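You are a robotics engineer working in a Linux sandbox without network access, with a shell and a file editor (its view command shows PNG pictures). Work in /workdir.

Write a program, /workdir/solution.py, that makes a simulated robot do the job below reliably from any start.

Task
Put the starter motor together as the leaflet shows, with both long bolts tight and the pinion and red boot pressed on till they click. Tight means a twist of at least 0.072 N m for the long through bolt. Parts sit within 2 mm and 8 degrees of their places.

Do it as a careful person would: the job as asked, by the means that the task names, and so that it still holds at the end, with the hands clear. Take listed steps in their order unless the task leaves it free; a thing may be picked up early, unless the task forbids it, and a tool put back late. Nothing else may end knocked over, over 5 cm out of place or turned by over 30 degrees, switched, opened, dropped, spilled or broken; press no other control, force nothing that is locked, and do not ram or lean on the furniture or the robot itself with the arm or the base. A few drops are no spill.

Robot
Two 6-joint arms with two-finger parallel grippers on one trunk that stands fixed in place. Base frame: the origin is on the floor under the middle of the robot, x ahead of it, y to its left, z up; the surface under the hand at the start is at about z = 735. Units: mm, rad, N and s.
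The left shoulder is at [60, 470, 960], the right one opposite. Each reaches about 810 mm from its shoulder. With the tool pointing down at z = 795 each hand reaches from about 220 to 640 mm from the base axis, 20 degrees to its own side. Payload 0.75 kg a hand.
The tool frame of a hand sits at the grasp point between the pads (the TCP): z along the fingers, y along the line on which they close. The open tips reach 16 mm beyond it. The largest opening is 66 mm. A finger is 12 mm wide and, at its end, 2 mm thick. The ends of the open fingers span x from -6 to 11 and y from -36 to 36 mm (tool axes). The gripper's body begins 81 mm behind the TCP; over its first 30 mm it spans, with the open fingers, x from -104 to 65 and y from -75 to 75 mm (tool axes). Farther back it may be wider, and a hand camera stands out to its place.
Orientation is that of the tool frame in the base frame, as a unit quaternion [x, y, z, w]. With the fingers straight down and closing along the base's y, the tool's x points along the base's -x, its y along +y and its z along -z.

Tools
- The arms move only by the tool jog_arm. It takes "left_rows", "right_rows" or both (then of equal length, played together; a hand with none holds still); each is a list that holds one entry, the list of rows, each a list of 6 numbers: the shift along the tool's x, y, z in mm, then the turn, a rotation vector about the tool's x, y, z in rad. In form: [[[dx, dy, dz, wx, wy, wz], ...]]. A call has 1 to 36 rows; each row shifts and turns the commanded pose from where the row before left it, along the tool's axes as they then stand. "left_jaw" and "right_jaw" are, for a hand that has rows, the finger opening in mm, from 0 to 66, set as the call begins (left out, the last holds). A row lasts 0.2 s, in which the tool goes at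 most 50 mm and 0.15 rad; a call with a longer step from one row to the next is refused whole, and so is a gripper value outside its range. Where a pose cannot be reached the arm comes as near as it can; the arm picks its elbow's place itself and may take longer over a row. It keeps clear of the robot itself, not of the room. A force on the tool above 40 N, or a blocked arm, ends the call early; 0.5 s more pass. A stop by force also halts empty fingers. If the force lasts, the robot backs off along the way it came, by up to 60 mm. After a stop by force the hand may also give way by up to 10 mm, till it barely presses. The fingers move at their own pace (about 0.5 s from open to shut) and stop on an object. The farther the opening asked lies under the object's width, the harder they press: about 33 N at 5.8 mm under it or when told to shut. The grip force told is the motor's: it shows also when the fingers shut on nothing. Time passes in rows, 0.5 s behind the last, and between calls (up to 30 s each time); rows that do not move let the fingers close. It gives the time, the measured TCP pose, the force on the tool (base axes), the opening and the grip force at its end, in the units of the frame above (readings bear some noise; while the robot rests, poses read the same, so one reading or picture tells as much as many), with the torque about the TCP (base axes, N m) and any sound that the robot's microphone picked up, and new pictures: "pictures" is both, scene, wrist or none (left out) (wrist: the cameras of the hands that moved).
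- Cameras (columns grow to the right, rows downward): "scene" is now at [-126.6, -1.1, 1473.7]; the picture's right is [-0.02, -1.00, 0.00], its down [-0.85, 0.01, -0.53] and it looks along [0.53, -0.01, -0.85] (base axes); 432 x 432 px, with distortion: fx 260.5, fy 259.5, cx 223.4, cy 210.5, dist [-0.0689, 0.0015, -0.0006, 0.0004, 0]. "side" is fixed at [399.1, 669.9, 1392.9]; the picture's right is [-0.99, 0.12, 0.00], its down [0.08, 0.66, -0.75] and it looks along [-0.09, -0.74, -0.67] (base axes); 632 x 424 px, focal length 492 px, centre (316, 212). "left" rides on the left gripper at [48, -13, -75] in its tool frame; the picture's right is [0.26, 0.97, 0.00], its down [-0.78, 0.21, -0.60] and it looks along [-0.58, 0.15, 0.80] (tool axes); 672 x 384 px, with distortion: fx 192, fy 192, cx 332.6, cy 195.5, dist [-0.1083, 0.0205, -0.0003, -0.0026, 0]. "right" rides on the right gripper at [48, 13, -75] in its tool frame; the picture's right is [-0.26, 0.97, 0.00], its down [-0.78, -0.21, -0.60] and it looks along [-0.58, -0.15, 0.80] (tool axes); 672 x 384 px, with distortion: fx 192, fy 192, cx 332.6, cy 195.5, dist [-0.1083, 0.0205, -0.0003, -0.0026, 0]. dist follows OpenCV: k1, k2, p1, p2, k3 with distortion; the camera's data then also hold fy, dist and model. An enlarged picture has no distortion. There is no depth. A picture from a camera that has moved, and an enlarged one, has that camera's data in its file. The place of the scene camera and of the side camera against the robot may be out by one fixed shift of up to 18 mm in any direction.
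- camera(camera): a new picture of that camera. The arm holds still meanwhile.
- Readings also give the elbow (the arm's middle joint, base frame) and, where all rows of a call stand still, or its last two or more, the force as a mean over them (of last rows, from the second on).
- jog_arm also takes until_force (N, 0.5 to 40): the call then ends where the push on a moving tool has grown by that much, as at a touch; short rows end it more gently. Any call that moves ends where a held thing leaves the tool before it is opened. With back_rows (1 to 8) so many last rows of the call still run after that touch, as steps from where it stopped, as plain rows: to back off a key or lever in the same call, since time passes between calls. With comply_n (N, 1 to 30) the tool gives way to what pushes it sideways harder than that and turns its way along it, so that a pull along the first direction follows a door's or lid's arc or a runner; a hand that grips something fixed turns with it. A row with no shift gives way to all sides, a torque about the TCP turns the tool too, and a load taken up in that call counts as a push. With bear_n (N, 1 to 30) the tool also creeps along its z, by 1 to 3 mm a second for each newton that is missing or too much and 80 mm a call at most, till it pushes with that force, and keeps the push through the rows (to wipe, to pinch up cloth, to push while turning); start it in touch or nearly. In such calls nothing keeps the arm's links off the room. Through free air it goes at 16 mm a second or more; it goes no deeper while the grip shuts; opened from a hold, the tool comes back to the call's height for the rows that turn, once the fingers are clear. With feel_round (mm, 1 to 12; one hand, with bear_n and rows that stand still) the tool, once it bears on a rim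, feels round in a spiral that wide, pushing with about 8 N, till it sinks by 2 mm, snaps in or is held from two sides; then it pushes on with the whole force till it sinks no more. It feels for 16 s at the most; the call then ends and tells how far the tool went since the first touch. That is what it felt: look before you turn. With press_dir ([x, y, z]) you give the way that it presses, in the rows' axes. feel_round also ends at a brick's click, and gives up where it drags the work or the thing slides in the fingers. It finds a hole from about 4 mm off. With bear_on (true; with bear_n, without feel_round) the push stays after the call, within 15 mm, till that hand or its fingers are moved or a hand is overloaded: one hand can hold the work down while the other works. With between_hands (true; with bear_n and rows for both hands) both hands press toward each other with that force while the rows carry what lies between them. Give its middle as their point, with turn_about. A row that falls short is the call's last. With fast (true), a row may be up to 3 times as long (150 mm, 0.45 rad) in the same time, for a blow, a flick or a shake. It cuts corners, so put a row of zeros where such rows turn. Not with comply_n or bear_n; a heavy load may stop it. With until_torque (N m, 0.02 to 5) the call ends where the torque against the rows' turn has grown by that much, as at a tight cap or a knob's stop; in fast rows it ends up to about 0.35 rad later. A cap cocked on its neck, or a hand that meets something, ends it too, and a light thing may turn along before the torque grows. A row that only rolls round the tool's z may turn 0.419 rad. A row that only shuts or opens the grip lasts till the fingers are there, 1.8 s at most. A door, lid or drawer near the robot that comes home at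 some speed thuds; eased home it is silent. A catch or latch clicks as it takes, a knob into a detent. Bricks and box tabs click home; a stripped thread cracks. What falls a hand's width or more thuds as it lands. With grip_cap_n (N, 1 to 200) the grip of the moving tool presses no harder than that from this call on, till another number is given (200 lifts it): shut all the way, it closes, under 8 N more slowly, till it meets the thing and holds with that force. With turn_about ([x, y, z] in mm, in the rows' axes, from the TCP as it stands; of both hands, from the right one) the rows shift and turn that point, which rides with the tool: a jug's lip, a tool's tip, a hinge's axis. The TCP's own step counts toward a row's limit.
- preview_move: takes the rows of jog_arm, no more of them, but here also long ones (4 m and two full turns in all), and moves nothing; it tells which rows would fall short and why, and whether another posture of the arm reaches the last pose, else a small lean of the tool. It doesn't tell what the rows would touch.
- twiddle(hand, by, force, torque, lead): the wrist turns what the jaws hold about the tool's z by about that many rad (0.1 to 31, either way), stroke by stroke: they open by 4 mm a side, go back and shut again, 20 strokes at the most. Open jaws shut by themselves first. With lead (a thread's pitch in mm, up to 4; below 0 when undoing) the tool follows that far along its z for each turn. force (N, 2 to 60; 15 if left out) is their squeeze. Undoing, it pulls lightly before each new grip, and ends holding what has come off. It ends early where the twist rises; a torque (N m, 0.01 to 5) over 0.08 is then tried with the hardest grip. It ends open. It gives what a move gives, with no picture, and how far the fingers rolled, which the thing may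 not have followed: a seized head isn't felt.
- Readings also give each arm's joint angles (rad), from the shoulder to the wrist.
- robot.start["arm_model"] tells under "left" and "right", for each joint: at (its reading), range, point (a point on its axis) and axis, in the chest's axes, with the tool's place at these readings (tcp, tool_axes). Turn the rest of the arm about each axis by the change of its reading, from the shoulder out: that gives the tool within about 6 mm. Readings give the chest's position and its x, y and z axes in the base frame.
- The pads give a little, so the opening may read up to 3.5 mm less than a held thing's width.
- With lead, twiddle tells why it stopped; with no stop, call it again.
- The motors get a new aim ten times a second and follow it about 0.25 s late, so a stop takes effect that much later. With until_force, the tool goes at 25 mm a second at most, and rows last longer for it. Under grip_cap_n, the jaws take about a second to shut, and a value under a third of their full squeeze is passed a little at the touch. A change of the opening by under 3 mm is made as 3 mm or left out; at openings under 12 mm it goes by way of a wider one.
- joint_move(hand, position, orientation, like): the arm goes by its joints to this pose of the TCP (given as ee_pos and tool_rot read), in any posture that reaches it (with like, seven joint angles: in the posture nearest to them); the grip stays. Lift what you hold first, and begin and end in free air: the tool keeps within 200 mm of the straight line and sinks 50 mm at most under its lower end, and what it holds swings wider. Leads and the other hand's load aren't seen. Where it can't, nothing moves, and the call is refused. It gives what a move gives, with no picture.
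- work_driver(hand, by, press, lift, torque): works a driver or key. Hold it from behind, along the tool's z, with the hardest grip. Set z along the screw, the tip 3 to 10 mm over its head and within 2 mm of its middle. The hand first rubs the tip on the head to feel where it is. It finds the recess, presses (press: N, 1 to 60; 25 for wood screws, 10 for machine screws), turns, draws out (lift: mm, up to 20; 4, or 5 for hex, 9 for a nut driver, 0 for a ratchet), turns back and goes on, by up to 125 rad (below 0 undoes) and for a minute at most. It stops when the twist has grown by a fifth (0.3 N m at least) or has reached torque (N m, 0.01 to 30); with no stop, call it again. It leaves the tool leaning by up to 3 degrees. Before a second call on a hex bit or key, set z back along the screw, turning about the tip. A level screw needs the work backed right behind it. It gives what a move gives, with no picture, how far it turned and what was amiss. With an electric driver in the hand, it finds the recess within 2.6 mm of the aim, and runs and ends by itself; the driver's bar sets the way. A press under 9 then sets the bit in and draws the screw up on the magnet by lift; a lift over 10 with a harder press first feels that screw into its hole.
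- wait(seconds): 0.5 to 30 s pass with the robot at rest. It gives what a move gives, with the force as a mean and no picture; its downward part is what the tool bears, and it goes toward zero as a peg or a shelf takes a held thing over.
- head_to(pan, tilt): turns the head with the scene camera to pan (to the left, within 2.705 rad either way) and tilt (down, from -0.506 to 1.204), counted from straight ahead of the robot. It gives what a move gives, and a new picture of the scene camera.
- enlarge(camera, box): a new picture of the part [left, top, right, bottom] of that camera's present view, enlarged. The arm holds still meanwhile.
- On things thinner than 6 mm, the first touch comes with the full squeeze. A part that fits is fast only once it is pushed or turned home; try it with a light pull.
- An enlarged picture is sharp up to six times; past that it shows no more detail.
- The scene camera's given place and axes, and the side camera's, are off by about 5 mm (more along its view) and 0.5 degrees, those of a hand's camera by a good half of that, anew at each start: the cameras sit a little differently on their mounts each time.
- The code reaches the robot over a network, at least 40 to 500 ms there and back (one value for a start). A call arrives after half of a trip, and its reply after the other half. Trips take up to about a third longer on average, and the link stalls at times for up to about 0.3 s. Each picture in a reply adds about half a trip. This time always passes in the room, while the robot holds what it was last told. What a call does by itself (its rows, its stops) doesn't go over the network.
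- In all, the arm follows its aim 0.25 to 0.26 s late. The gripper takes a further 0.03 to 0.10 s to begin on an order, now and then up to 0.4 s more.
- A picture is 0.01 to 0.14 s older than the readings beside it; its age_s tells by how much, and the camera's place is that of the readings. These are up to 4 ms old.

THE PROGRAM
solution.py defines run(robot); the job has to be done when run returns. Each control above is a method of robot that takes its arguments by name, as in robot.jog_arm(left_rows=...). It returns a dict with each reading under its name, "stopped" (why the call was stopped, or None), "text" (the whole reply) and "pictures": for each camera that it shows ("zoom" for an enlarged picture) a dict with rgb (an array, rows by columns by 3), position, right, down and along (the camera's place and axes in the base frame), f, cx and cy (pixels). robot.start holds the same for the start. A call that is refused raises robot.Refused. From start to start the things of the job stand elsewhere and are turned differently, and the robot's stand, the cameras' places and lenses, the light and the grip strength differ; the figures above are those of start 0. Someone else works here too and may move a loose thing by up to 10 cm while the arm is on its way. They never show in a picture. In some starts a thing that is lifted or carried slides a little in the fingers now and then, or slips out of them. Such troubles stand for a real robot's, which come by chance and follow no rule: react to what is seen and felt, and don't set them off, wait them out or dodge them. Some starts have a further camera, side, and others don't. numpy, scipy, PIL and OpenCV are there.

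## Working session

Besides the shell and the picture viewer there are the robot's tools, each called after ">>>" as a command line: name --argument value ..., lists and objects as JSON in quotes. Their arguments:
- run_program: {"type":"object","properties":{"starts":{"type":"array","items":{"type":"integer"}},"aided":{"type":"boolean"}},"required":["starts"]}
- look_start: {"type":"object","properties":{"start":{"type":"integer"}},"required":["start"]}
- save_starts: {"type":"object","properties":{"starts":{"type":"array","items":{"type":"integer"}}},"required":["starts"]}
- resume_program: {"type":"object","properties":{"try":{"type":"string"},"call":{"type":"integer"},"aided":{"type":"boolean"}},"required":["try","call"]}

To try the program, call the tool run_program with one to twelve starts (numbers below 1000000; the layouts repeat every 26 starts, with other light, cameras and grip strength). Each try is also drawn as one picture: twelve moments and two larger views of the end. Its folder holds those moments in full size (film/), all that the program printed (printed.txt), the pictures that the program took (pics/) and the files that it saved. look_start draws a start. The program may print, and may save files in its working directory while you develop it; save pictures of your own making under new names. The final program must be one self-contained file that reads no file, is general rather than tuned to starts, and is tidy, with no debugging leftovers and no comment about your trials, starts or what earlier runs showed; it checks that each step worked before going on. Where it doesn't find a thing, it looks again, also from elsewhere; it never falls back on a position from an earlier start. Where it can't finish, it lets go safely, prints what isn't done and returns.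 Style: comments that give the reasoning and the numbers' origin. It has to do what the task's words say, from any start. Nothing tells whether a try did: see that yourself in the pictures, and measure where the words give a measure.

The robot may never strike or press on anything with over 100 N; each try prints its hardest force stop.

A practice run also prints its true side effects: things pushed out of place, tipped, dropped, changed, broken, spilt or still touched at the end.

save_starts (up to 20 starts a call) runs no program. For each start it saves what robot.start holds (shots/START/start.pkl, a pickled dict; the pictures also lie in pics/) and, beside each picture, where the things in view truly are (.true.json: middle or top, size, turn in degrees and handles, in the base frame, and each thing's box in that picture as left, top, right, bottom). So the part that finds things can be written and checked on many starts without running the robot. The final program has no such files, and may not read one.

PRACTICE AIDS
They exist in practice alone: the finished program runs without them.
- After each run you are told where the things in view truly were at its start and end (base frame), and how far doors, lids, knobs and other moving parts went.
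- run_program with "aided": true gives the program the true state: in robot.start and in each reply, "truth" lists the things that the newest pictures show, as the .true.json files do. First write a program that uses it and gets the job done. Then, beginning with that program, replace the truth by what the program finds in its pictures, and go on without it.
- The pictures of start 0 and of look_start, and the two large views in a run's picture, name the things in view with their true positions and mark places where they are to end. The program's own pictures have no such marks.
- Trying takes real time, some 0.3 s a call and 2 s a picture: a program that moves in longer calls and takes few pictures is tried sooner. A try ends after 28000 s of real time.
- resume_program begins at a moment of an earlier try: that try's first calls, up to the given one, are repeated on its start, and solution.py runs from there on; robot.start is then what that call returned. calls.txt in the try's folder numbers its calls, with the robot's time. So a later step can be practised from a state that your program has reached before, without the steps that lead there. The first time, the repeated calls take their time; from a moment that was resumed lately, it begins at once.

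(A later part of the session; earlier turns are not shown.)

```bash
cd /workdir; cat src/e_arm.py; cat dev/x4.py dev/helpers.py
```

```text
# ---------------------------------------------------------------------------
# One arm: its kinematics, their errors, and moves that allow for joint friction
# ---------------------------------------------------------------------------

MOVING_JOINTS = [0, 1, 3, 4, 5, 6]  # the model's third joint is rigid
WAIST, SHOULDER, ROLL = 0, 1, 5
UPPER_ARM, LOWER_ARM, HAND_LENGTH = 306.0, 300.0, 200.0  # from the arm model
STRETCH = 597.0  # shoulder to wrist: the elbow is then still bent by 20 degrees
LEAST_RISE = 10 * DEG  # of the upper arm: the shoulder's range ends at 8.7 degrees
# How far the true arm may differ from the read one: offset, sag and play of the six joints (rad;
# the makers speak of 2 to 6 degrees), a shift of the whole arm (mm), and the hand's seat (mm, rad).
ERROR_SPREAD = np.r_[0.02, 0.015, 0.015, 0.04, 0.03, 0.06, [0.01] * 6, [0.004] * 6, [15] * 3, [1] * 3, [0.005] * 3]
STIFFNESS = np.array([143, 220, 340, 62, 148, 8]) * 1e3  # of the joints, N mm per rad; from pressing on the bench


class Trouble(Exception):
    """A step did not go as it should."""


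class Lost(Trouble):
    """The motor is not where it was last seen."""


class Missing(Trouble):
    """A part is nowhere on the bench."""


class Stopped(Trouble):
    """The robot ended a move early."""


class Arm:
    """Joint angles q are always as the motors read them. The true hand lies
    where `true_pose` puts it, once `errors` has been calibrated."""

    def __init__(self, robot, side):
        self.robot, self.side = robot, side
        model = robot.start["arm_model"][side]
        chest = pose(robot.start["chest position"], np.array(robot.start["chest axes"]).T)
        self.rest = np.array(model["at"])[MOVING_JOINTS]
        self.limits = np.array(model["range"])[MOVING_JOINTS]
        self.points = apply(chest, np.array(model["point"])[MOVING_JOINTS])
        self.axes = unit(np.array(model["axis"])[MOVING_JOINTS] @ chest[:3, :3].T)
        self.home = chest @ pose(model["tcp"], Rotation.from_matrix(np.array(model["tool_axes"]).T).as_matrix())
        self.errors = np.zeros(len(ERROR_SPREAD))
        self.drift = np.zeros(6)  # what `dead_band` has learned of this arm
        self.hold, self.clicked = None, False
        self.take(robot.start)
        self.aim, self.aim_known = self.read, False
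        self.lens = robot.start["pictures"][side]
        self.mount = self.told_mount = inv(self.read) @ camera_pose(self.lens)

    # -- kinematics

    def forward(self, q, jacobian=False):
        R, t, axes, points = np.eye(3), np.zeros(3), [], []
        for axis, point, turn in zip(self.axes, self.points, q - self.rest):
            axes.append(R @ axis)
            points.append(R @ point + t)
            step = rot(axis * turn)
            t, R = t + R @ (point - step @ point), R @ step
        T = pose(t, R) @ self.home
        if not jacobian:
            return T
        axes, arms = np.array(axes).T, (T[:3, 3] - np.array(points)).T
        return T, np.vstack([axes[[1, 2, 0]] * arms[[2, 0, 1]] - axes[[2, 0, 1]] * arms[[1, 2, 0]], axes])

    def inverse(self, T, q):
        """The angles near q at which the model gives T; None if it is out of reach."""
        scale = np.array([1, 1, 1, HAND_LENGTH, HAND_LENGTH, HAND_LENGTH])
        q = np.array(q, float)
        for _ in range(40):
            now, J = self.forward(q, True)
            miss, J = gap(now, T) * scale, J * scale[:, None]
            if np.abs(miss).max() < 0.01:
                return q
            step = np.linalg.solve(J.T @ J + np.eye(6), J.T @ miss)
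            q += step * min(1, 0.3 / np.abs(step).max())
        return None

    def offsets(self, q, errors):
        """True minus read joint angles: a fixed part, and sag and play under the hand's weight."""
        T, J = self.forward(q, True)
        x, y = -0.5 * HAND_LENGTH * T[:2, 2]
        lever = J[2] + J[3] * y - J[4] * x
        return errors[:6] + errors[6:12] * lever / 400 + errors[12:18] * np.tanh(lever / 15)

    def true_pose(self, q, errors=None):
        e = self.errors if errors is None else errors
        return pose(e[18:21]) @ self.forward(q + self.offsets(q, e)) @ pose(e[21:24], rot(e[24:27]))

    def solve(self, T, near=None):
        """The read angles that bring the true hand to T: next to `near`, or else with the elbow up."""
        e = self.errors
        T = pose(-e[18:21]) @ T @ inv(pose(e[21:24], rot(e[24:27])))
        if near is None:
            was, new = (wrist_of(P) - self.points[SHOULDER] for P in (self.home, T))
            swing = wrap(math.atan2(new[1], new[0]) - math.atan2(was[1], was[0]))
            near = np.array([self.rest[WAIST] + swing * self.axes[WAIST, 2], 0.6, 1.4, 0, 1.0, 0])
            near[ROLL] = heading(inv(self.forward(near)) @ T) * (self.axes[ROLL] @ self.home[:3, 2])
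        true = self.inverse(T, near + self.offsets(near, e))
        q = None if true is None else true - self.offsets(true - self.offsets(near, e), e)
        if q is None or (q < self.limits[:, 0]).any() or (q > self.limits[:, 1]).any():
            raise Trouble(f"the {self.side} arm cannot reach")
        return q

    @property
    def shoulder(self):
        return self.points[SHOULDER] + self.errors[18:21]

    def strain(self, T):
        """For an array of tool poses: about 0 if easy, more near the arm's limits, inf beyond them."""
        fingers_way, reach = T[..., :3, 2], wrist_of(T) - self.shoulder
        d = np.linalg.norm(reach, axis=-1)
        rise, slope = (np.arcsin(reach[..., 2] / d) + way * np.arccos(np.clip((d * d + a * a - b * b) / (2 * d * a), -1, 1))
                       for way, a, b in ((1, UPPER_ARM, LOWER_ARM), (-1, LOWER_ARM, UPPER_ARM)))
        forearm = unit(reach * [1, 1, 0]) * np.cos(slope)[..., None] + Z * np.sin(slope)[..., None]
        hinge = unit(np.cross(forearm, fingers_way))
        pitch, roll, twist = (np.arccos(np.clip((a * b).sum(-1), -1, 1)) for a, b in (
            (forearm, fingers_way), (hinge, T[..., :3, 1]), (hinge, unit(np.cross(Z, reach)))))
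        # The straighter the elbow, the less exactly the hand comes to rest.
        cost = (np.maximum(d - 520, 0) / 25) ** 2 + (np.maximum(np.abs(pitch - 1.1) - 0.5, 0) / 0.15) ** 2
        # The wrist locks up when straight, and the hand meets the forearm when bent far.
        able = (d < STRETCH) & (d > 260) & (rise > LEAST_RISE) & (pitch > 0.3) & (pitch < 1.8) & (roll < 2.75) & (twist < 1.5)
        return np.where(able, cost + (roll / 2) ** 4 + twist ** 2, np.inf)

    def within_reach(self, T):
        """T, drawn toward the shoulder as far as it has to be."""
        reach = wrist_of(T) - self.shoulder
        excess = np.linalg.norm(reach[:2]) - math.sqrt(max(STRETCH ** 2 - reach[2] ** 2, 0))
        return pose(-unit(reach * [1, 1, 0]) * max(excess, 0)) @ T

    # -- readings and pictures

    def take(self, reply):
        def get(name):
            return np.array(reply[f"{self.side}_{name}"], float)

        self.reply, self.seen_from_camera = reply, None
        self.clicked |= any(sound in str(reply.get("heard")) for sound in ("snap", "click"))
        self.read = pose(get("ee_pos"), Rotation.from_quat(get("tool_rot")).as_matrix())
        # Angles and orientation are good to 0.7 mrad, the position to 0.05 mm: weigh them so.
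        angles = get("joint angles")[MOVING_JOINTS]
        T, J = self.forward(angles, True)
        weight = np.repeat([7e-4 / 0.05, 1], 3) ** 2
        self.q = angles + np.linalg.solve(J.T * weight @ J + np.eye(6), J.T * weight @ gap(T, self.read))
        self.force, self.width, self.squeeze = get("contact_force"), float(get("grip_width")), float(get("grip_force"))
        return reply

    @property
    def tool(self):
        return self.true_pose(self.q)

    @property
    def rolled(self):
        """How far the wrist is rolled about the tool's z."""
        return self.q[ROLL] * np.sign(self.axes[ROLL] @ self.home[:3, 2])

    def view_of(self, picture):
        """A picture comes without readings, and the arm creeps on while it waits. The camera's
        given place is out by a fixed shift, but from one picture to the next it shows that creep."""
        if self.seen_from_camera is None:
            self.seen_from_camera = inv(camera_pose(picture)) @ self.forward(self.q)
        q = self.inverse(camera_pose(picture) @ self.seen_from_camera, self.q)
        self.q = self.q if q is None else q
        view = View(picture, self.tool @ self.mount)
        view.q, view.tool, view.near = self.q, self.tool, [(fingers(self.width), self.tool)]
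        return view

    def look(self, points):
        """A picture, enlarged to just hold these points."""
        frame = zoom_frame(View(self.lens, self.tool @ self.mount), points)
        return self.view_of(self.robot.enlarge(camera=self.side, box=frame)["pictures"]["zoom"])

    # -- moves

    def play(self, commands, jaw=None, **options):
        """Command these joint angles, one row each."""
        if jaw is not None:
            options[f"{self.side}_jaw"] = float(np.clip(jaw, 0, 66))
        rows = []
        for q in commands:
            start = self.aim
            whole = gap(start, self.forward(q))
            parts = max(1, math.ceil(np.linalg.norm(whole[:3]) / 49), math.ceil(np.linalg.norm(whole[3:]) / 0.148))
            for k in range(parts):
                step = inv(self.aim) @ nudge(start, whole * (k + 1) / parts)
                # The robot reads rows to 0.1 mm and 0.1 mrad; its aim is the sum of what it read.
                shift, turn = step[:3, 3].round(1), rotvec(step[:3, :3]).round(4)
                self.aim = self.aim @ pose(shift, rot(turn))
                rows.append([*shift.tolist(), *turn.tolist()])
        self.send(rows, **options)

    def send(self, rows, **options):
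        for first in range(0, len(rows), 36):
            try:
                self.take(self.robot.jog_arm(**{f"{self.side}_rows": [rows[first:first + 36]]}, **options))
            except self.robot.Refused as refusal:
                self.lose_aim()
                raise Trouble(f"a move was refused: {refusal}")
            if self.reply["stopped"] or "out of reach" in self.reply["text"]:
                self.lose_aim()
                raise Stopped(f"the {self.side} arm stopped: {self.reply['stopped'] or 'out of reach'}")

    def lose_aim(self):
        """The robot has set the aim itself, to about where the hand is."""
        self.aim, self.aim_known = self.read, False

    def find_aim(self):
        """Only joint_move sets the aim outright: send it to where the hand already is."""
        if not self.aim_known:
            aim = self.forward(self.q + self.dead_band(self.q)[0])
            place, turn = aim[:3, 3].round(1), Rotation.from_matrix(aim[:3, :3]).as_quat().round(4)
            try:
                self.take(self.robot.joint_move(hand=self.side, position=place.tolist(), orientation=turn.tolist()))
            except self.robot.Refused:
                return
            self.aim, self.aim_known = pose(place, Rotation.from_quat(turn).as_matrix()), True

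    def dead_band(self, q):
        """A joint stays put while its command lies within `friction` of its angle plus `sag`.
        The figures (mrad) come from moving each joint to and fro at several reaches."""
        T, J = self.forward(q, True)
        reach = np.linalg.norm((T[:3, 3] - 150 * T[:3, 2] - self.points[SHOULDER])[:2])
        sag = np.array([0, 2.9 - 0.059 * reach, -4.7, 0, -1.3, 0]) + [0, 0, 0, 0.03, 0.035, 0] * J[2]
        friction = np.array([2.3, 7 + 0.0272 * reach, 6, 2.1, 4, 2.4])
        return sag / 1000 + self.drift, friction / 1000

    def follow(self, angles, free=True, **options):
        """Take the joints through these angles, each command leading its joint by the
        friction. The last row takes the lead off again, or the joints would creep on."""
        self.find_aim()
        start, last, way, commands = self.q, self.q, np.zeros(6), []
        for q in angles:
            moves = np.abs(q - last) > 6e-4
            way, last = np.where(moves, np.sign(q - last), way), np.where(moves, q, last)
            sag, friction = self.dead_band(q)
            commands.append(q + sag + way * friction)
        self.play(commands + commands[-1:] * 2 + [angles[-1] + sag], **options)
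        if free:
            slid = (np.abs(self.q - start) > 0.012) & (np.arange(6) != ROLL)
            self.drift = np.clip(self.drift + 0.15 * slid * np.clip(angles[-1] - self.q, -0.005, 0.005), -0.01, 0.01)
            # Friction explains no wider miss: the robot's aim has then crept away from the sum of the rows.
            miss = gap(self.read, self.forward(angles[-1]))
            if np.linalg.norm(miss[:3]) > 4 or np.linalg.norm(miss[3:]) > DEG:
                self.aim_known = False
            if np.linalg.norm(miss[:3]) > 8 and np.linalg.norm(self.force) > 12:
                raise Stopped(f"the {self.side} hand has met something")

    def line(self, T, start=None, pace=12.0):
        """Joint angles along the straight way to T."""
        q = self.q if start is None else start
        begin = self.true_pose(q)
        whole, angles = gap(begin, T), []
        for share in eased(max(np.linalg.norm(whole[:3]) / pace, np.linalg.norm(whole[3:]) / 0.08)):
            q = self.solve(nudge(begin, whole * share), q)
            angles.append(q)
        return angles

    def sweep(self, start, end):
        """Joint angles along the even turn of all joints from start to end."""
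        way = np.linalg.norm(self.forward(end)[:3, 3] - self.forward(start)[:3, 3])
        return [start + (end - start) * share for share in eased(max(way / 32, np.abs(end - start).max() / 0.1))]

    def go(self, T, pace=12.0, **options):
        self.follow(self.line(T, pace=pace), **options)

    def pressing(self, q, push):
        """The command that pushes down and leaves the hand at q: each joint's is set off by what the push bends it."""
        return q + self.dead_band(q)[0] - self.forward(q, True)[1][2] * push / STIFFNESS

    def bear(self, push, rows=3):
        """Press straight down from where the hand is; friction takes up some 7 N of the push."""
        self.find_aim()
        self.play([self.pressing(self.q, push)] * rows)

    def roll(self, angle, pace=0.41, **options):
        """Turn the hand about its own axis, all else at rest."""
        count = max(math.ceil(abs(angle) / pace), 1)
        step = round(angle / count, 4)
        self.aim = self.aim @ spin(step * count)
        self.send([[0, 0, 0, 0, 0, step]] * count, **options)

    def set_jaw(self, opening, rows=3, **options):
        self.send([[0] * 6] * rows, **{f"{self.side}_jaw": opening}, **options)

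    def settle(self, T, point, across, along, tries):
        """Bring a point of the hand to where it lies for the tool pose T. Each call lands
        about 0.45 mm off at random, so it may take a few; the demands ease off as they go."""
        steady = np.zeros(3)
        for count, ease in enumerate(np.linspace(1, 1.6, tries)):
            miss = apply(T, point) - apply(self.tool, point)
            turned = np.abs(gap(self.tool, T)[3:]).max()
            if math.hypot(*miss[:2]) < across * ease and abs(miss[2]) < along * ease and turned < DEG * ease:
                return
            # What stays of the miss from call to call is made up for.
            steady = np.clip(steady + 0.25 * miss * (count > 0), -1.2, 1.2)
            self.go(pose(steady) @ T)


def wrist_of(T):
    return T[..., :3, 3] - HAND_LENGTH * T[..., :3, 2]


def eased(steps):
    """Shares of a way of so many full steps, starting and ending gently."""
    if steps < 0.6:
        return np.ones(1)
    n = math.ceil(steps) + 2
    speed = np.minimum(np.minimum(np.arange(n) + 1, n - np.arange(n) - 0.4), 2.5)
    return np.cumsum(speed) / speed.sum()


def zoom_frame(view, points):
    """The box in the camera's whole field that holds the points, in the field's own shape."""
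    pixels = view.project(points)
    size = np.array([view.width, view.height])
    low, high = np.clip(pixels.min(0), 0, size), np.clip(pixels.max(0), 0, size)
    half = size * np.clip(((high - low) / size).max(), 1 / 6, 1) / 2
    middle = np.clip((low + high) / 2, half, size - half)
    return [int(round(v)) for v in (*(middle - half), *(middle + half))]


CUBE_DIRECTIONS = unit([d for d in itertools.product((-1, 0, 1), repeat=3) if any(d)])


def ball(centre, radius):
    """Points that stand for a ball, to frame a picture with."""
    return np.asarray(centre) + radius * CUBE_DIRECTIONS
def run(robot):
    robot,job=resume_job(robot,'065_start163',1027)
    step=STEPS[-1]; part=job.room.parts[-1]
    arm,T=job.plan_push(step,part); other=[a for a in job.arms if a is not arm][0]
    job.touch_top(step,arm,T); start=arm.tool; B=job.bracket.T[:3,:3]; q0=arm.q.copy()
    def show(tag):
        v=arm.look(ball(part.centre,22)); cv2.imwrite('p_%s.png'%tag,v.rgb[...,::-1])
        t=[t for t in LOG[-1].get('things',[]) if t[0] in('boot','bracket')]
        print(tag,gap(start,arm.tool)[:3]@B,arm.force@B,arm.clicked,t)
    show('0')
    for push in (14,21,32):
        arm.bear(push,6); show(str(push))
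    base=arm.pressing(arm.q,34)
    for k,(x,y) in enumerate([(3,0),(6,0),(6,3),(3,5),(0,5),(0,0),(3,-4),(6,-4),(9,0)]):
        J=arm.forward(arm.q,True)[1]
        with contextlib.suppress(Stopped): arm.play([base+np.linalg.solve(J,np.r_[B@[x,y,0],0,0,0])]*4)
        show('s%d'%k)
        if arm.clicked: break


# ---- dev helpers
import pickle, time, traceback, copy
np.set_printoptions(precision=2,suppress=True,linewidth=170)
LOG=[]
def slim(r): return {k:v for k,v in r.items() if k not in('pictures','text','truth')}
def pack(pic): return {**pic,'rgb':cv2.imencode('.png',pic['rgb'])[1]}
def save(robot,name='log.pkl',**kw):
    pickle.dump(dict(start=dict(robot.start),log=LOG,**kw),open(name,'wb'))
KINDS={'bracket':BRACKET,'bearing':BEARING,'holder':HOLDER,'brush':BRUSH,'armature':ARMATURE,'ring':RING,'housing':HOUSING,'shim':SHIM,'cover':COVER,'bolt':BOLT,'pinion':PINION,'boot':BOOT}
def truth_parts(truth):
    out=[]
    for t in truth:
        k=KINDS.get(t['name'].split()[-1])
        if k:
            p=Part(k); p.T=pose(t['centre'])@spin((t['yaw']+90)*DEG)@pose(-k.middle); p.truth=t
            if k is BRACKET: p.T=pose([*t['centre'][:2],745])@spin((t['yaw']+90)*DEG)
            out.append(p)
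    return out
def odd(t): return [l for l in t.split('\n') if not l.startswith(('left','right','clock','chest','head','stops so far'))]
ROBOT=[None]; EVENTS=[]
class Recorder:
    def __init__(s,robot): s._r=robot; s.start=robot.start; s.Refused=robot.Refused; s.n=0; s.clock=0; s.limit=1800; ROBOT[0]=s
    def __getattr__(s,name):
        f=getattr(s._r,name)
        def call(**k):
            if s.n>s.limit: raise RuntimeError('call limit')
            r=f(**k); s.n+=1; s.clock=r.get('clock',s.clock)
            if name not in('enlarge','camera','head_to'):
                kk={a:b for a,b in k.items() if 'rows' not in a}
                LOG.append(dict(tag='call',name=name,n=s.n,args=kk,text=r['text'] if name!='jog_arm' or r['stopped'] or 'bear_n' in k or odd(r['text']) else None,reply=slim(r)))
            else:
                s.pic=list(r['pictures'].values())[0]
                try:
                    tr=r.get('truth') or []; tr=tr['things'] if isinstance(tr,dict) else tr
                    if tr: LOG.append(dict(tag='truth',n=s.n,things=[(t['name'].split()[-1],t.get('centre'),t.get('yaw'),t.get('tilt')) for t in tr if t['name'].split()[-1] in KINDS]))
                except Exception: pass
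                if k.get('camera')=='scene': LOG.append(dict(tag='tile',n=s.n,pic=pack(s.pic)))
            return r
        return call
def note(what,kind=None,view=None,fit=None,**kw):
    r=ROBOT[0]; e=dict(tag='note',what=what,kind=kind and kind.name,n=r.n,t=r.clock,**kw)
    if 'solids' in e: e['solids']=[(p.kind.name,p.in_motor) for p in JOB[0].fitted]
    if view is not None:
        if not hasattr(view,'packed'): view.packed=dict(rgb=cv2.imencode('.jpg',view.rgb,[cv2.IMWRITE_JPEG_QUALITY,97,cv2.IMWRITE_JPEG_SAMPLING_FACTOR,cv2.IMWRITE_JPEG_SAMPLING_FACTOR_444])[1],f=view.f[0],fy=view.f[1],cx=view.centre[0],cy=view.centre[1],dist=view.dist)
        e.update(pic=view.packed,cam=view.T,tool=view.tool,w=getattr(view,'width_',None),hand=np.array([h.corners for h in view.near[0][0]][0]))
        j=JOB[0]; e['world']=[(p.kind.name,p.T) for p in j.room.parts if p.T is not None]; e['board']=j.room.board
        e['held']=j.hold and (j.hold.part.kind.name,j.hold.T)
    if fit is not None: e.update(T=fit.T,share=fit.share,length=fit.length)
    if view is None and JOB[0]: e['state']=dump_state(JOB[0])
    LOG.append(e)
JOB=[None]

def dump_state(j):
    A=[dict(errors=a.errors.copy(),mount=a.mount,drift=a.drift.copy(),aim=a.aim,aim_known=a.aim_known,q=a.q,clicked=a.clicked,seen_from_camera=None,read=a.read,width=a.width,force=a.force) for a in j.arms]
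    h=j.hold
    return dict(arms=A,parts=[{k:(list(v) if isinstance(v,list) else copy.deepcopy(v)) for k,v in vars(p).items() if k not in('kind','mishaps')} for p in j.room.parts],board=j.room.board,walls=[w.corners for w in j.room.walls[1:]],clutter=j.room.clutter,home=j.home,
        scene=j.scene and (j.scene.T,j.scene.f,j.scene.centre,j.scene.dist,j.scene.rgb.shape),
        hold=h and dict(arm=j.arms.index(h.arm),part=j.room.parts.index(h.part),grasp=tuple(h.grasp),rest={k:v for k,v in vars(h).items() if k not in('arm','part','grasp')}))
def resume_job(robot,run,call):
    """robot: the live one; returns (Recorder, Job) in the state logged at that call"""
    d=pickle.load(open('/workdir/runs/%s/log.pkl'%run,'rb')); now=robot.start
    robot=Recorder(robot); robot.start=d['start']; robot.n=call; job=JOB[0]=Job(robot)
    S=[e['state'] for e in d['log'] if 'state' in e and e['n']==call]
    if not S:
        for a in job.arms: a.take(now); a.lose_aim()
        return robot,job
    S=S[-1]
    for a,s in zip(job.arms,S['arms']): vars(a).update(s)
    for p,s in zip(job.room.parts,S['parts']): vars(p).update(s)
    job.room.board=S['board']; job.room.walls+= [Hull(c,False) for c in S['walls']]; job.room.clutter=S['clutter']; job.home=S.get('home')
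    T,f,c,dist,shape=S['scene']; job.scene=View(dict(rgb=np.zeros(shape,np.uint8),f=f[0],fy=f[1],cx=c[0],cy=c[1],dist=dist),T)
    if S['hold']:
        h=S['hold']; H=job.arms[h['arm']].hold=Hold.__new__(Hold); vars(H).update(h['rest'],arm=job.arms[h['arm']],part=job.room.parts[h['part']],grasp=Grasp(*h['grasp']))
    return robot,job
def go_on(robot,job,first=0):
    try:
        for i,(what,action) in list(enumerate(job.tasks()))[first:]:
            note('begin',None,task=i); action(); save(robot)
        note('end'); print('DONE')
    except Trouble as e: print('GAVE UP',what,e)
    except Exception as e: print(traceback.format_exc()[-500:])
    try: job.stand_back()
    except Exception as e: print(traceback.format_exc()[-300:])
    save(robot); print('cpu %.0f'%time.process_time())
```

```bash
cd /workdir; cat src/k_steps.py src/l_hands.py
```

```text
# ---------------------------------------------------------------------------
# The leaflet's steps
# ---------------------------------------------------------------------------

class Step(NamedTuple):
    kind: Kind
    seat: tuple  # where its foot belongs, in the bracket's frame
    guide: Kind  # the part that it has to get into or over
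    mouth: float  # how high over the seat it gets to the first tight place
    clear: float  # how high over the seat it is clear of all the rest
    inside: float  # below this height it is past the last tight place, and may be let go
    most_lean: float = 48
    cant: float = 0  # degrees; the ring is tipped up so that the finger inside it passes the armature

    @property
    def release(self):
        """A height at which the hand must have room to let go."""
        return self.mouth + 2 if self.cant else min(self.inside - 0.7, 4)


STEPS = [
    Step(BEARING, (0, 0, 8.1), BRACKET, 4.3, 16, 3.0),
    Step(HOLDER, (0, 0, 12.8), BRACKET, 6.2, 12, 4.2),
    Step(BRUSH, (0, BOX, 15.0), HOLDER, 7, 10, 4.8, most_lean=54),
    Step(BRUSH, (0, -BOX, 15.0), HOLDER, 7, 14, 4.8, most_lean=54),
    Step(ARMATURE, (0, 0, 2.5), BRACKET, 12.6, 26, 3.0),
    Step(RING, (0, 0, 10.4), BRACKET, 8.2, 94, 4.8, most_lean=30, cant=22),
    Step(HOUSING, (0, 0, 13.7), ARMATURE, 34.3, 91, 2.2),
    Step(SHIM, (0, 0, 67), ARMATURE, 35.3, 38, 6.0),
    Step(COVER, (0, 0, 65.2), ARMATURE, 37.1, 40, 2.5),
    Step(BOLT, (0, EAR, 10), COVER, 65.1, 68, 3.0),
    Step(BOLT, (0, -EAR, 10), COVER, 65.1, 70, 3.0),
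    Step(PINION, (0, 0, 90), ARMATURE, 12.3, 14, 9.0),
    Step(BOOT, (STUD, 0, 10.1), BRACKET, 12.4, 14, 9.0, most_lean=30)]
# The large and the plain are looked for first, so that the small are not mistaken for bits of them.
SEARCH_ORDER = [BRACKET, COVER, HOUSING, ARMATURE, BOOT, RING, HOLDER, BEARING, SHIM, BOLT, PINION, BRUSH]
SEEN = 0.38  # a part is there if this share of its edges is; true fits give 0.45 to 0.7
# A survey scores a part in plain sight at 0.14 or more, and other things mostly under 0.1.
DISTINCT, FAINT = 0.12, 0.03


def surely_seen(kind):
    """Small, plain shapes show more of their edges, and are more easily mimicked by other things."""
    return 0.47 if kind in (BEARING, BRUSH, SHIM, BOLT, BOOT) else SEEN


# ---------------------------------------------------------------------------
# Keeping track of the parts and the motor
# ---------------------------------------------------------------------------

class Scout:
    def __init__(self, robot):
        self.robot, self.room = robot, Room()
        self.arms = [Arm(robot, side) for side in ("left", "right")]
        self.bracket = self.room.bracket
        self.room.parts += [Part(step.kind) for step in STEPS]
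        self.scene = self.home = None

    @property
    def hold(self):
        return next((arm.hold for arm in self.arms if arm.hold), None)

    def use(self, arm):
        """The other arm makes way; with None, both do."""
        for other in self.arms:
            if other is not arm:
                self.room.park(other)

    def survey(self):
        self.use(None)
        return Survey(overview(self.robot, "scene", self.scene))

    def find_board(self):
        self.use(None)
        for tilt in (0.9, 0.8, 1.0):
            self.scene = View(self.robot.head_to(pan=0.0, tilt=tilt)["pictures"]["scene"])
            survey = self.survey()
            board = survey.board()
            if board.share < SEEN:
                continue
            # The board lies level on the bench and its size is known: that corrects the camera's given place.
            self.room.board = pose([*board.T[:2, 3], BOARD_Z]) @ spin(heading(board.T))
            for view in (self.scene, survey.view):
                view.T = self.room.board @ inv(board.T) @ view.T
            leaflet = survey.leaflet()
            self.room.walls[1:] = [] if leaflet is None else [Hull(apply(leaflet, LEAFLET.corners), False)]
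            self.take_stock(survey)
            if self.bracket.T is not None:
                self.bracket.T, self.bracket.in_motor = upright(self.bracket.T), np.eye(4)
                return
        raise Trouble("the parts board with the end bracket is not in sight")

    def get_ready(self):
        """Calibrate both arms on the bracket; that counts only if it has stayed put meanwhile."""
        self.find_board()
        for arm in self.arms:
            for _ in range(3):
                self.use(arm)
                arm.errors, was = np.zeros(len(ERROR_SPREAD)), self.bracket.T
                calibrated = calibrate(arm, self.room, self.bracket)
                self.find_motor()
                note("calibrated", BRACKET, ok=calibrated, change=gap(was, self.bracket.T))
                if calibrated and np.linalg.norm(gap(was, self.bracket.T)[:2]) < 3:
                    self.place_motor(was)
                    break
            else:
                raise Trouble(f"the {arm.side} hand does not see the bracket")

    # -- loose parts

    def take_stock(self, survey, only=None):
        """Place the loose parts by a survey, or only this one. Returns the candidates for each."""
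        room, found = self.room, {}
        wanted = [only] if only else [p for p in room.parts if p.in_motor is None]
        for part in room.parts:
            if part.T is not None and part not in wanted:
                survey.take(part.body, 2)
        for part in sorted(wanted, key=lambda p: SEARCH_ORDER.index(p.kind)):
            found[part] = [(score, T) for score, T in survey.candidates(part.kind, room) if score > FAINT]
            part.T = found[part][0][1] if found[part] else None
            if part.T is not None:
                survey.take(part.body, 2)
        if not only:
            for body in [p.body for p in room.parts if p.T is not None] + [(FIXTURES, room.board), (room.walls, np.eye(4))]:
                survey.take(body, 6)
            room.clutter = survey.clutter()
        return found

    def leads(self, part):
        """Poses at which to look for a part: where it was, where the head sees it, where
        the hands do, which see behind things, and last where any of them saw it faintly."""
        if part.T is not None:
            yield part.T
        found = self.take_stock(self.survey())[part]
        yield from [T for rank, (score, T) in enumerate(found[:3]) if score > DISTINCT or rank == 0]
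        for x, y in itertools.product((70, -40), (150, -150, 300, 0, -300)):
            arm = self.look_at(apply(self.room.board, (x, y, 0)), 150, 0)
            view = arm.view_of(self.robot.camera(camera=arm.side)["pictures"][arm.side])
            survey = Survey(overview(self.robot, arm.side, view))
            survey.take(view.near[0], 3)
            seen = self.take_stock(survey, part)[part]
            yield from [T for score, T in seen[:2] if score > DISTINCT]
            found += seen
        yield from [T for _, T in sorted(found, key=lambda f: -f[0])[:8]]

    def look_at(self, point, distance, yaw, also=None):
        """Point the hand that does it most easily at a place, and return its arm.
        also: a second point, which the motor must not hide from it."""
        usual = [yaw + d for d in (0, -25, 25, -50, 50)], [12, 6, 18, 24, 30, 36, 42, 48]
        unusual = [yaw + d for d in range(0, 360, 30)], [12, 0, 24, 36, 48, -12, -24]
        for (yaws, tilts), farther in itertools.product((usual, unusual), (0, 30, 60)):
            spots = []
            for arm in self.arms:
                for cost, T in self.room.viewpoints(arm, point, distance + farther, yaws, tilts):
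                    if also is None or not self.behind_motor(also, (T @ arm.mount)[:3, 3]):
                        spots.append((cost, T, arm))
                        break
            if spots:
                _, T, arm = min(spots, key=lambda spot: spot[0])
                self.use(arm)
                self.room.travel(arm, T, jaw=66)
                return arm
        raise Trouble("a place is out of both hands' sight")

    def behind_motor(self, point, eye):
        sights = point + 3.5 * np.array([X, -X, Y, -Y]) - eye
        return (depth_along([(self.motor, self.bracket.T)], eye, unit(sights)) < np.linalg.norm(sights, axis=1)).any()

    def surroundings(self, part):
        return self.room.bodies([part], part.centre)

    def frame(self, part, T, margin):
        """Points to frame what shows of a part at T."""
        points = apply(T, part.kind.outline)
        if part.kind is BOLT and self.room.on_rest(BOLT, T):
            points = apply(T, [Z * 55, Z * BOLT.height])
        return (points[:, None] + margin * CUBE_DIRECTIONS).reshape(-1, 3)

    def locate(self, part):
        """Find out from close by how a loose part lies."""
        kind, tried, doubtful = part.kind, [], []
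        for lead in self.leads(part):
            part.T = lead
            if sum(np.linalg.norm(part.centre - place) < 12 for place in tried) >= 2:
                continue
            tried.append(part.centre)
            for yaw in (0, 50):
                arm = self.look_at(np.r_[part.centre[:2], apply(lead, kind.outline)[:, 2].max()], 45, yaw)
                view, others = arm.look(self.frame(part, lead, 16)), self.surroundings(part)
                fit = recognise(kind, lead, view, self.room, others, 15)
                note("locate", part.kind, view, fit)
                if fit.share < CHANCE + 0.05:
                    break
                if fit.share > SEEN and self.room.admits(apply(fit.T, kind.outline)) and stands_out(view, (kind.solids, fit.T), others):
                    if fit.share > surely_seen(kind):
                        part.T = fit.T
                        return
                    doubtful.append(fit)
            part.T = None
        if not doubtful:
            part.T = None
            raise Missing(f"the {kind.name} is not to be found")
        part.T = max(doubtful, key=lambda fit: fit.share).T

    # -- the motor

    @property
    def fitted(self):
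        return [p for p in self.room.parts if p.in_motor is not None]

    @property
    def motor(self):
        """The solids of all that is fitted, in the bracket's frame."""
        return [Placed(solid, p.in_motor) for p in self.fitted for solid in p.kind.solids]

    def place_motor(self, T):
        for part in self.fitted:
            part.T = T @ part.in_motor

    def find_motor(self):
        """Look for the motor from the head: first where it was, then up to 110 mm round there."""
        self.use(None)
        for doubt, turn in ((6, 0), (110, 40)):
            frame = zoom_frame(self.scene, ball(self.bracket.centre + 30 * Z, 75 + doubt))
            view = View(self.robot.enlarge(camera="scene", box=frame)["pictures"]["zoom"], self.scene.T)
            guesses = [upright(self.bracket.T) @ spin(a * DEG) for a in range(-turn, turn + 1, 8)]
            fit = match(self.motor, guesses, view, doubt, [8, 8, 0.3, 0.003, 0.003, 0.1], self.surroundings(self.bracket)[:1], 4)
            note("found", BRACKET, change=gap(self.bracket.T, fit.T), share=fit.share)
            if fit.share > SEEN:
                return self.place_motor(upright(fit.T))
        raise Trouble("the motor is not to be found")

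    def sight_motor(self, arm, point, guide=None):
        """Take the motor's place afresh from a picture of what lies round this point of it.
        It stands loose on the board, so any touch may have shifted or turned it."""
        spread = [2, 2, 2, 0.004, 0.004, 0.03]
        for doubt, turn in ((7, 5), (35, 20), (7, 5)):
            view = arm.look(np.vstack([ball(point, 24), ball(self.bracket.centre, 23 + doubt)]))
            view.near += [(arm.hold.part.kind.solids, arm.hold.T)] if arm.hold else []
            hidden = self.room.bodies(self.fitted, point)
            level = pose(self.bracket.T[:3, 3]) @ spin(heading(self.bracket.T))
            fit = fit_edges(self.motor, level, [view], spread, hidden, 5.5)
            guesses = [level @ spin(a * DEG) for a in range(-turn, turn + 1, 5)]
            moved = match(self.motor, guesses, view, doubt, spread, hidden, start=5.5)
            fit = moved if moved.share > fit.share + 0.02 else fit
            note("motor", BRACKET, view, fit, solids=self.motor, change=gap(self.bracket.T, fit.T))
            if fit.share > SEEN - 0.03:
                point = apply(fit.T @ inv(self.bracket.T), point)
                self.place_motor(fit.T)
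                if doubt < 10:
                    if guide not in (None, self.bracket):
                        self.refit(guide, view)
                    return view
            elif doubt > 10:
                break
        raise Lost("the motor is not where it was")

    def refit(self, part, view):
        """A fitted part has some play: the armature leans in its bearing, the others shift and turn."""
        spread = [0.2, 0.2, 0.2, 0.012, 0.012, 0.01] if part.kind is ARMATURE else [0.4, 0.4, 0.1, 0.003, 0.003, 0.02]
        fit = fit_edges(part.kind.solids, part.T, [view], spread, self.surroundings(part), 5.5)
        if part.kind is COVER:
            # Till a bolt is through it, a knock can turn it a long way.
            guesses = [fit.T @ spin(a * DEG) for a in range(-45, 46, 3)]
            turned = match(COVER.solids, guesses, view, 0.3, spread, self.surroundings(part), start=5.5)
            fit = turned if turned.share > fit.share + 0.05 else fit
        note("refit", part.kind, view, fit, change=gap(part.T, fit.T))
        if fit.share > SEEN and fit.length > 100:
            part.T, part.in_motor = fit.T, inv(self.bracket.T) @ fit.T


def upright(T):
    """T, standing level on the board."""
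    return pose([*T[:2, 3], BOARD_Z]) @ spin(heading(T))


# ---------------------------------------------------------------------------
# Taking parts up and putting them down
# ---------------------------------------------------------------------------

CARRY_MARGIN = 20  # mm round a carried part, which may slide in the fingers on the way
SQUEEZE = {SHIM: 10, BOOT: 5}  # N, for the thin and the soft; all else gets what the gripper has


class Hold:
    """A part in a hand."""

    def __init__(self, plan, part):
        self.arm, self.grasp, self.target, self.part, self.source = plan.arm, plan.grasp, plan.target, part, part.T
        self.in_tool, self.cant = inv(self.arm.tool) @ part.T, np.eye(4)
        self.felt = np.zeros(3)  # how far it has been felt to lie from where it is seen, in the tool's axes
        # The fingers have drawn it to their middle.
        self.in_tool[1, 3] -= apply(self.in_tool, self.grasp.point)[1]

    @property
    def T(self):
        return self.arm.tool @ self.in_tool

    @property
    def hull(self):
        kind = self.part.kind
        ends = [(kind.radius * math.cos(a), kind.radius * math.sin(a), z)
                for a in np.arange(12) * 30 * DEG for z in (0, kind.height)]
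        return Hull(apply(self.in_tool, ends), False)

    @property
    def uncanted(self):
        return self.T @ inv(self.cant)

    def tool_for(self, T):
        return T @ self.cant @ inv(self.in_tool)

    def lies_lower(self, by):
        """A touch has shown that. One camera errs mostly in depth, so it lies that much farther along the line of sight."""
        sight = self.in_tool[:3, 3] - self.arm.mount[:3, 3]
        step = sight * min(by, 2.5) / max(-self.arm.tool[2, :3] @ sight, 0.6 * np.linalg.norm(sight))
        self.felt, self.in_tool = self.felt + step, pose(step) @ self.in_tool


def standoff(T, part):
    """The shift that takes the fingertips of a tool at T back from a part, and clear of its top."""
    tips = apply(T, (TIP_MIDDLE, 0, TIP))
    return approach(T) * (np.clip(apply(part.T, part.kind.outline)[:, 2].max() - tips[2], 0, 25) + 9)


class Handler(Scout):
    def pick(self, part, plan):
        arm, grasp, kind = plan.arm, plan.grasp, part.kind
        self.use(arm)
        T = part.T @ grasp.T
        back = standoff(T, part)
        self.room.travel(arm, pose(back) @ T, margin=12, jaw=grasp.opening)
        # A last look, from almost where the hand will grip, takes out the arm's own errors.
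        view = arm.look(self.frame(part, part.T, 6))
        fit = match(kind.solids, [part.T], view, 5, [3, 3, 3, 0.01, 0.01, 0.05], self.surroundings(part), start=5.5)
        note("pregrasp", kind, view, fit)
        if fit.share < SEEN:
            raise Trouble(f"the {kind.name} is not where it was")
        part.T = fit.T if kind.fold else nearest_alike(kind, fit.T, part.T)
        T, point = part.T @ grasp.T, apply(inv(grasp.T), grasp.point)
        arm.go(pose(back / 2) @ T)
        arm.go(T)
        arm.settle(T, point, across=0.8, along=0.5, tries=8)
        note("grasp", kind, miss=apply(arm.tool, point) - apply(T, point))
        arm.set_jaw(0, rows=1, grip_cap_n=SQUEEZE.get(kind, 200))
        arm.set_jaw(0)
        note("shut", kind, width=arm.width)
        if not grasp.holds(arm.width):
            part.mishaps.append((arm, T[:3, :3]))
            raise Trouble(f"the fingers shut to {arm.width:.1f} mm on the {kind.name}")
        arm.hold, part.T = Hold(plan, part), None
        if kind is BOLT and fit.T[2, 2] > 0.9:
            # It comes out of a hole along its own axis.
            arm.go(arm.within_reach(pose(fit.T[:3, 2] * 64) @ arm.tool))
        self.room.lift_clear(arm)
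        self.check_hold()

    def check_hold(self):
        """See how the part sits in the fingers; it may have slid since the last look."""
        hold = self.hold
        arm, kind = hold.arm, hold.part.kind
        if not hold.grasp.holds(arm.width):
            raise Trouble(f"the {kind.name} has left the fingers")
        # Between flat fingers it can shift along them and swing about the closing line, but little else.
        axes = np.kron(np.eye(2), arm.tool[:3, :3])
        spread = axes @ np.diag(np.square([2, 0.5, 2, 0.02, 0.05, 0.03])) @ axes.T
        # The rubber boot flattens between them, to 0.5 mm more than they read.
        flattened = (1 - (arm.width + 0.5) / hold.grasp.width) * (kind is BOOT)
        shape = pose(axes=np.eye(3) - flattened * np.outer(hold.in_tool[1, :3], hold.in_tool[1, :3]))
        solids = [Placed(solid, shape @ pose(-hold.grasp.point)) for solid in kind.solids]
        T = arm.tool @ pose(-hold.felt) @ hold.in_tool @ pose(hold.grasp.point)
        if kind is BOLT:
            # So thin a thing shows nothing of its depth; and if its head slid far that way, it would be gone.
            sight = np.r_[unit(T[:3, 3] - (arm.tool @ arm.mount)[:3, 3]), 0, 0, 0]
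            spread = np.linalg.inv(np.linalg.inv(spread) + np.outer(sight, sight) / 0.15 ** 2)
        others = self.room.bodies([hold.part], T[:3, 3])
        view = arm.look(self.frame(hold.part, hold.T, 4))
        fit = match(solids, [T], view, 2.5, spread, others, start=5.5)
        if fit.share < SEEN + 0.04:
            view = arm.look(self.frame(hold.part, hold.T, 12))
            swings = [nudge(T, np.r_[0, 0, 0, axes[:3, 1] * a * DEG]) for a in range(-36, 37, 6)]
            swung = match(solids, swings, view, 11, 4 * spread, others, 4)
            fit = swung if swung.share > max(SEEN, fit.share + 0.05) else fit
        seen = fit.T @ pose(-hold.grasp.point)
        fit = fit._replace(T=seen if kind.fold else nearest_alike(kind, seen, hold.T))
        note("hold", kind, view, fit, change=gap(hold.in_tool, pose(hold.felt) @ inv(view.tool) @ fit.T))
        if fit.share < SEEN - 0.08:
            raise Trouble(f"the {kind.name} is not seen in the fingers")
        hold.in_tool = pose(hold.felt) @ inv(view.tool) @ fit.T

    def let_go(self):
        """Take the push off, open a little and leave upward."""
        hold, arm = self.hold, self.hold.arm
        arm.follow([arm.q], free=False)
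        hold.part.T, arm.hold = hold.T, None
        arm.set_jaw(min(hold.grasp.width + RELEASE, 66), grip_cap_n=200)
        arm.go(pose(standoff(arm.tool, hold.part)) @ arm.tool)
        arm.go(arm.within_reach(up(12) @ arm.tool))
        # Wide open, the fingers hide least from the camera.
        for opening in (66, 50, 36):
            if opening > arm.width and self.room.clearance(arm.tool, fingers(opening), self.room.cloud()) > 4:
                return arm.set_jaw(opening)

    def put_down(self, T):
        hold, hold.cant = self.hold, np.eye(4)
        self.room.travel(hold.arm, hold.tool_for(up(20) @ T), CARRY_MARGIN)
        # Even if it is not seen, it is better set down than let fall.
        with contextlib.suppress(Trouble):
            self.check_hold()
        for height in (6, 1, -3):
            hold.arm.go(hold.tool_for(up(height) @ T), free=height > 3)
        self.let_go()
```

```bash
cd /workdir; ls runs | tail -15; cat runs/066*/printed.txt; cat dev/h8.py; python3 dev/h8.py 65:163 65:164 65:181 65:180 65:174 2>&1 | cut -c1-170 | head -150
```

```text
064_start140
064_start145
065_start159
065_start163
065_start164
065_start173
065_start174
065_start175
065_start176
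065_start177
065_start178
065_start179
065_start180
065_start181
066_start163
0 [0. 0. 0.] [-0.85  2.38  0.5 ] False [('bracket', [368.0, -46.0, 756.0], -144.0, 0), ('boot', [343.0, -12.0, 766.0], 44.0, 1)]
14 [-0.31 -0.28 -0.42] [-2.57  4.99 13.69] False [('bracket', [368.0, -46.0, 756.0], -144.0, 0), ('boot', [342.0, -12.0, 766.0], 44.0, 2)]
21 [-0.61 -1.13 -1.01] [-0.97  1.65 18.4 ] False [('bracket', [368.0, -46.0, 756.0], -144.0, 0), ('boot', [342.0, -12.0, 766.0], 44.0, 6)]
32 [-0.45 -1.18 -1.12] [-2.45  4.08 31.79] False [('bracket', [368.0, -46.0, 757.0], -144.0, 0), ('boot', [342.0, -12.0, 766.0], 44.0, 6)]
s0 [-0.3  -1.27 -1.23] [-4.94  5.43 33.58] False [('bracket', [368.0, -46.0, 757.0], -144.0, 0), ('boot', [342.0, -12.0, 766.0], 45.0, 6)]
s1 [-0.18 -1.62 -1.33] [-5.88  6.51 32.48] False [('bracket', [368.0, -46.0, 756.0], -144.0, 0), ('boot', [342.0, -13.0, 766.0], 45.0, 6)]
s2 [-0.13 -1.53 -1.24] [-1.95 -1.78 29.19] False [('bracket', [368.0, -46.0, 756.0], -144.0, 0), ('boot', [342.0, -13.0, 766.0], 45.0, 6)]
s3 [-0.36 -0.73 -1.25] [ 1.32 -6.95 26.6 ] False [('bracket', [368.0, -46.0, 756.0], -144.0, 0), ('boot', [342.0, -12.0, 766.0], 44.0, 6)]
s4 [-1.01 -0.11 -1.24] [ 2.63 -7.69 27.61] False [('bracket', [368.0, -46.0, 756.0], -144.0, 0), ('boot', [343.0, -12.0, 766.0], 44.0, 5)]
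s5 [ 0.17 -0.13 -1.53] [-3.54  7.13 32.69] True [('bracket', [368.0, -46.0, 757.0], -144.0, 0), ('boot', [343.0, -12.0, 765.0], 44.0, 1)]
exec(open('/workdir/dev/env.py').read())
def v(x): return '(%s)'%' '.join('%.0f'%a for a in x)
def w(x): return '(%s)'%' '.join('%.1f'%a for a in x)
for a in sys.argv[1:]:
    run,s=a.split(':')
    d=pickle.load(open('/workdir/runs/0%s_start%s/log.pkl'%(run,s),'rb')); out=[]
    calls={e['n']:e for e in d['log'] if e['tag']=='call'}; on=False
    for e in d['log']:
        if e['tag']=='truth' and on:
            t=[t for t in e['things'] if t[0]=='boot']
            if t and (not out or not out[-1].startswith('<')): out.append('<%s t%s>'%(t[0][1][2],t[0][3]))
        if e['tag']!='note' or e['kind']!='boot': continue
        if e['what']=='plan' and e['state']['parts'][13]['in_motor'] is not None: side=e['arm']; out.append('\n  %s%.0f r%.0f:'%(side[0],e['lean'],e.get('roll',0))); on=True; B=e['state']['parts'][0]['T'][:3,:3]
        if e['what']=='touch': r=calls[e['n']]['reply']; p0=np.array(r[side+'_ee_pos']); off=e['off'][:3]; R=Rotation.from_quat(r[side+'_tool_rot']).as_matrix(); first=True
        if e['what']=='press':
            c=calls[e['n']]; p=np.array(c['reply'][side+'_ee_pos'])-p0; snap='snap' in str(c['reply'].get('heard'))
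            if first: out.append('x%s off%s'%(w((R[:,0]@B)[:2]),w((off@B)[:2]))); first=False
            if e['push'] in(21,36) or snap: out.append('F%s d%s w%.1f%s'%(v(e['F']@B),w((p@B)[:2]),c['reply'][side+'_grip_width'],'*'*snap))
    print(s,' '.join(out))
163 
  r12 r0: <766.0 t0> x(1.0 0.1) off(-0.6 0.8) F(-1 -1 19) d(-1.4 -0.9) w4.0 F(-1 3 32) d(-1.1 -1.4) w3.8 <766.0 t0> 
  l17 r0: <766.0 t0> x(-0.9 0.1) off(-0.7 -0.2) F(4 -1 19) d(-2.2 0.7) w5.1 F(6 -1 33) d(-3.0 0.8) w5.2 <766.0 t0> 
  r15 r-9: <766.0 t0> x(0.9 -0.4) off(-0.9 0.8) F(2 -4 17) d(-2.0 -0.5) w5.8 F(-0 0 35) d(-1.9 -0.9) w5.5 <766.0 t0> 
  l15 r-9: <766.0 t0> x(1.0 0.1) off(-1.0 0.2) F(-0 -1 19) d(-1.4 -0.6) w4.8 F(-1 1 32) d(-2.1 -0.6) w4.6 <766.0 t0> 
  l17 r17: <766.0 t0> x(-0.1 1.0) off(0.9 0.4) F(-1 -1 21) d(-2.4 0.4) w3.8 F(3 -1 37) d(-3.3 0.0) w2.9 <766.0 t0> 
  l17 r-17: <766.0 t0> x(-0.1 -1.0) off(0.4 0.1) F(-1 0 19) d(-1.9 0.5) w3.8 F(3 -0 37) d(-2.3 0.7) w2.9 <766.0 t0> 
  l22 r0: <766.0 t0> x(-0.9 -0.3) off(0.5 -0.2) F(1 0 22) d(-1.3 0.6) w5.8 F(5 -1 36) d(-1.6 0.8) w6.0
164 
  l17 r0: <766.0 t0> x(-1.0 0.1) off(0.7 0.4) F(3 1 19) d(-2.0 0.2) w4.9 F(5 2 33) d(-2.1 0.9) w4.9 <766.0 t0> 
  l12 r0: <766.0 t0> x(0.9 -0.3) off(0.2 1.6) F(2 0 18) d(-2.3 -0.0) w5.1 F(4 1 35) d(-2.5 0.5) w5.1 <766.0 t0> 
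  l17 r-17: <766.0 t0> x(-0.1 -1.0) off(-0.3 -0.6) F(-2 0 21) d(-2.1 0.6) w3.8 F(2 -0 35) d(-2.8 0.9) w3.2 F(-1 0 1) d(-3.0 -0.1) w7.0*
181 
  l17 r0: <766.0 t0> x(-0.9 -0.1) off(0.1 0.2) F(3 -0 21) d(-0.9 0.1) w6.0 F(2 0 33) d(-1.0 -0.0) w6.0 <766.0 t0> 
  l12 r0: <766.0 t0> x(0.9 -0.2) off(0.5 -0.1) F(-1 1 16) d(-1.6 0.5) w5.6 F(5 1 34) d(-1.6 1.1) w5.6 <766.0 t0> 
  l17 r-17: <766.0 t0> x(0.0 -1.0) off(1.1 -0.3) F(0 -0 18) d(-1.7 0.1) w3.6 F(4 1 26) d(-1.8 0.1) w2.8*
180 
  r12 r0: <766.0 t0> x(1.0 -0.1) off(-0.7 1.0) F(-0 4 21) d(-0.8 -1.8) w5.7 F(-1 7 37) d(-0.8 -2.2) w5.7 <766.0 t0> 
  r17 r0: <766.0 t0> x(-0.9 -0.1) off(-0.2 1.3) F(-0 1 22) d(-1.1 -0.9) w5.5 F(0 4 38) d(-1.2 -1.2) w5.2 <766.0 t0> 
  r17 r-17: <766.0 t0> 
  l12 r0: <766.0 t0> x(1.0 -0.1) off(1.4 -0.9) F(-1 -1 17) d(-0.9 0.4) w5.7*
174 
  l12 r0: <766.0 t0> x(1.0 0.0) off(-0.2 1.0) F(1 -1 14) d(-2.1 0.9) w5.0 F(2 -2 32) d(-2.1 0.7) w5.0 <766.0 t0> 
  l17 r0: <766.0 t0> x(-0.9 -0.0) off(-0.1 -0.9) F(1 0 22) d(-0.8 0.2) w5.8 F(1 2 33) d(-0.6 0.6) w5.5 F(0 -0 1) d(-0.0 0.4) w5.5*
```

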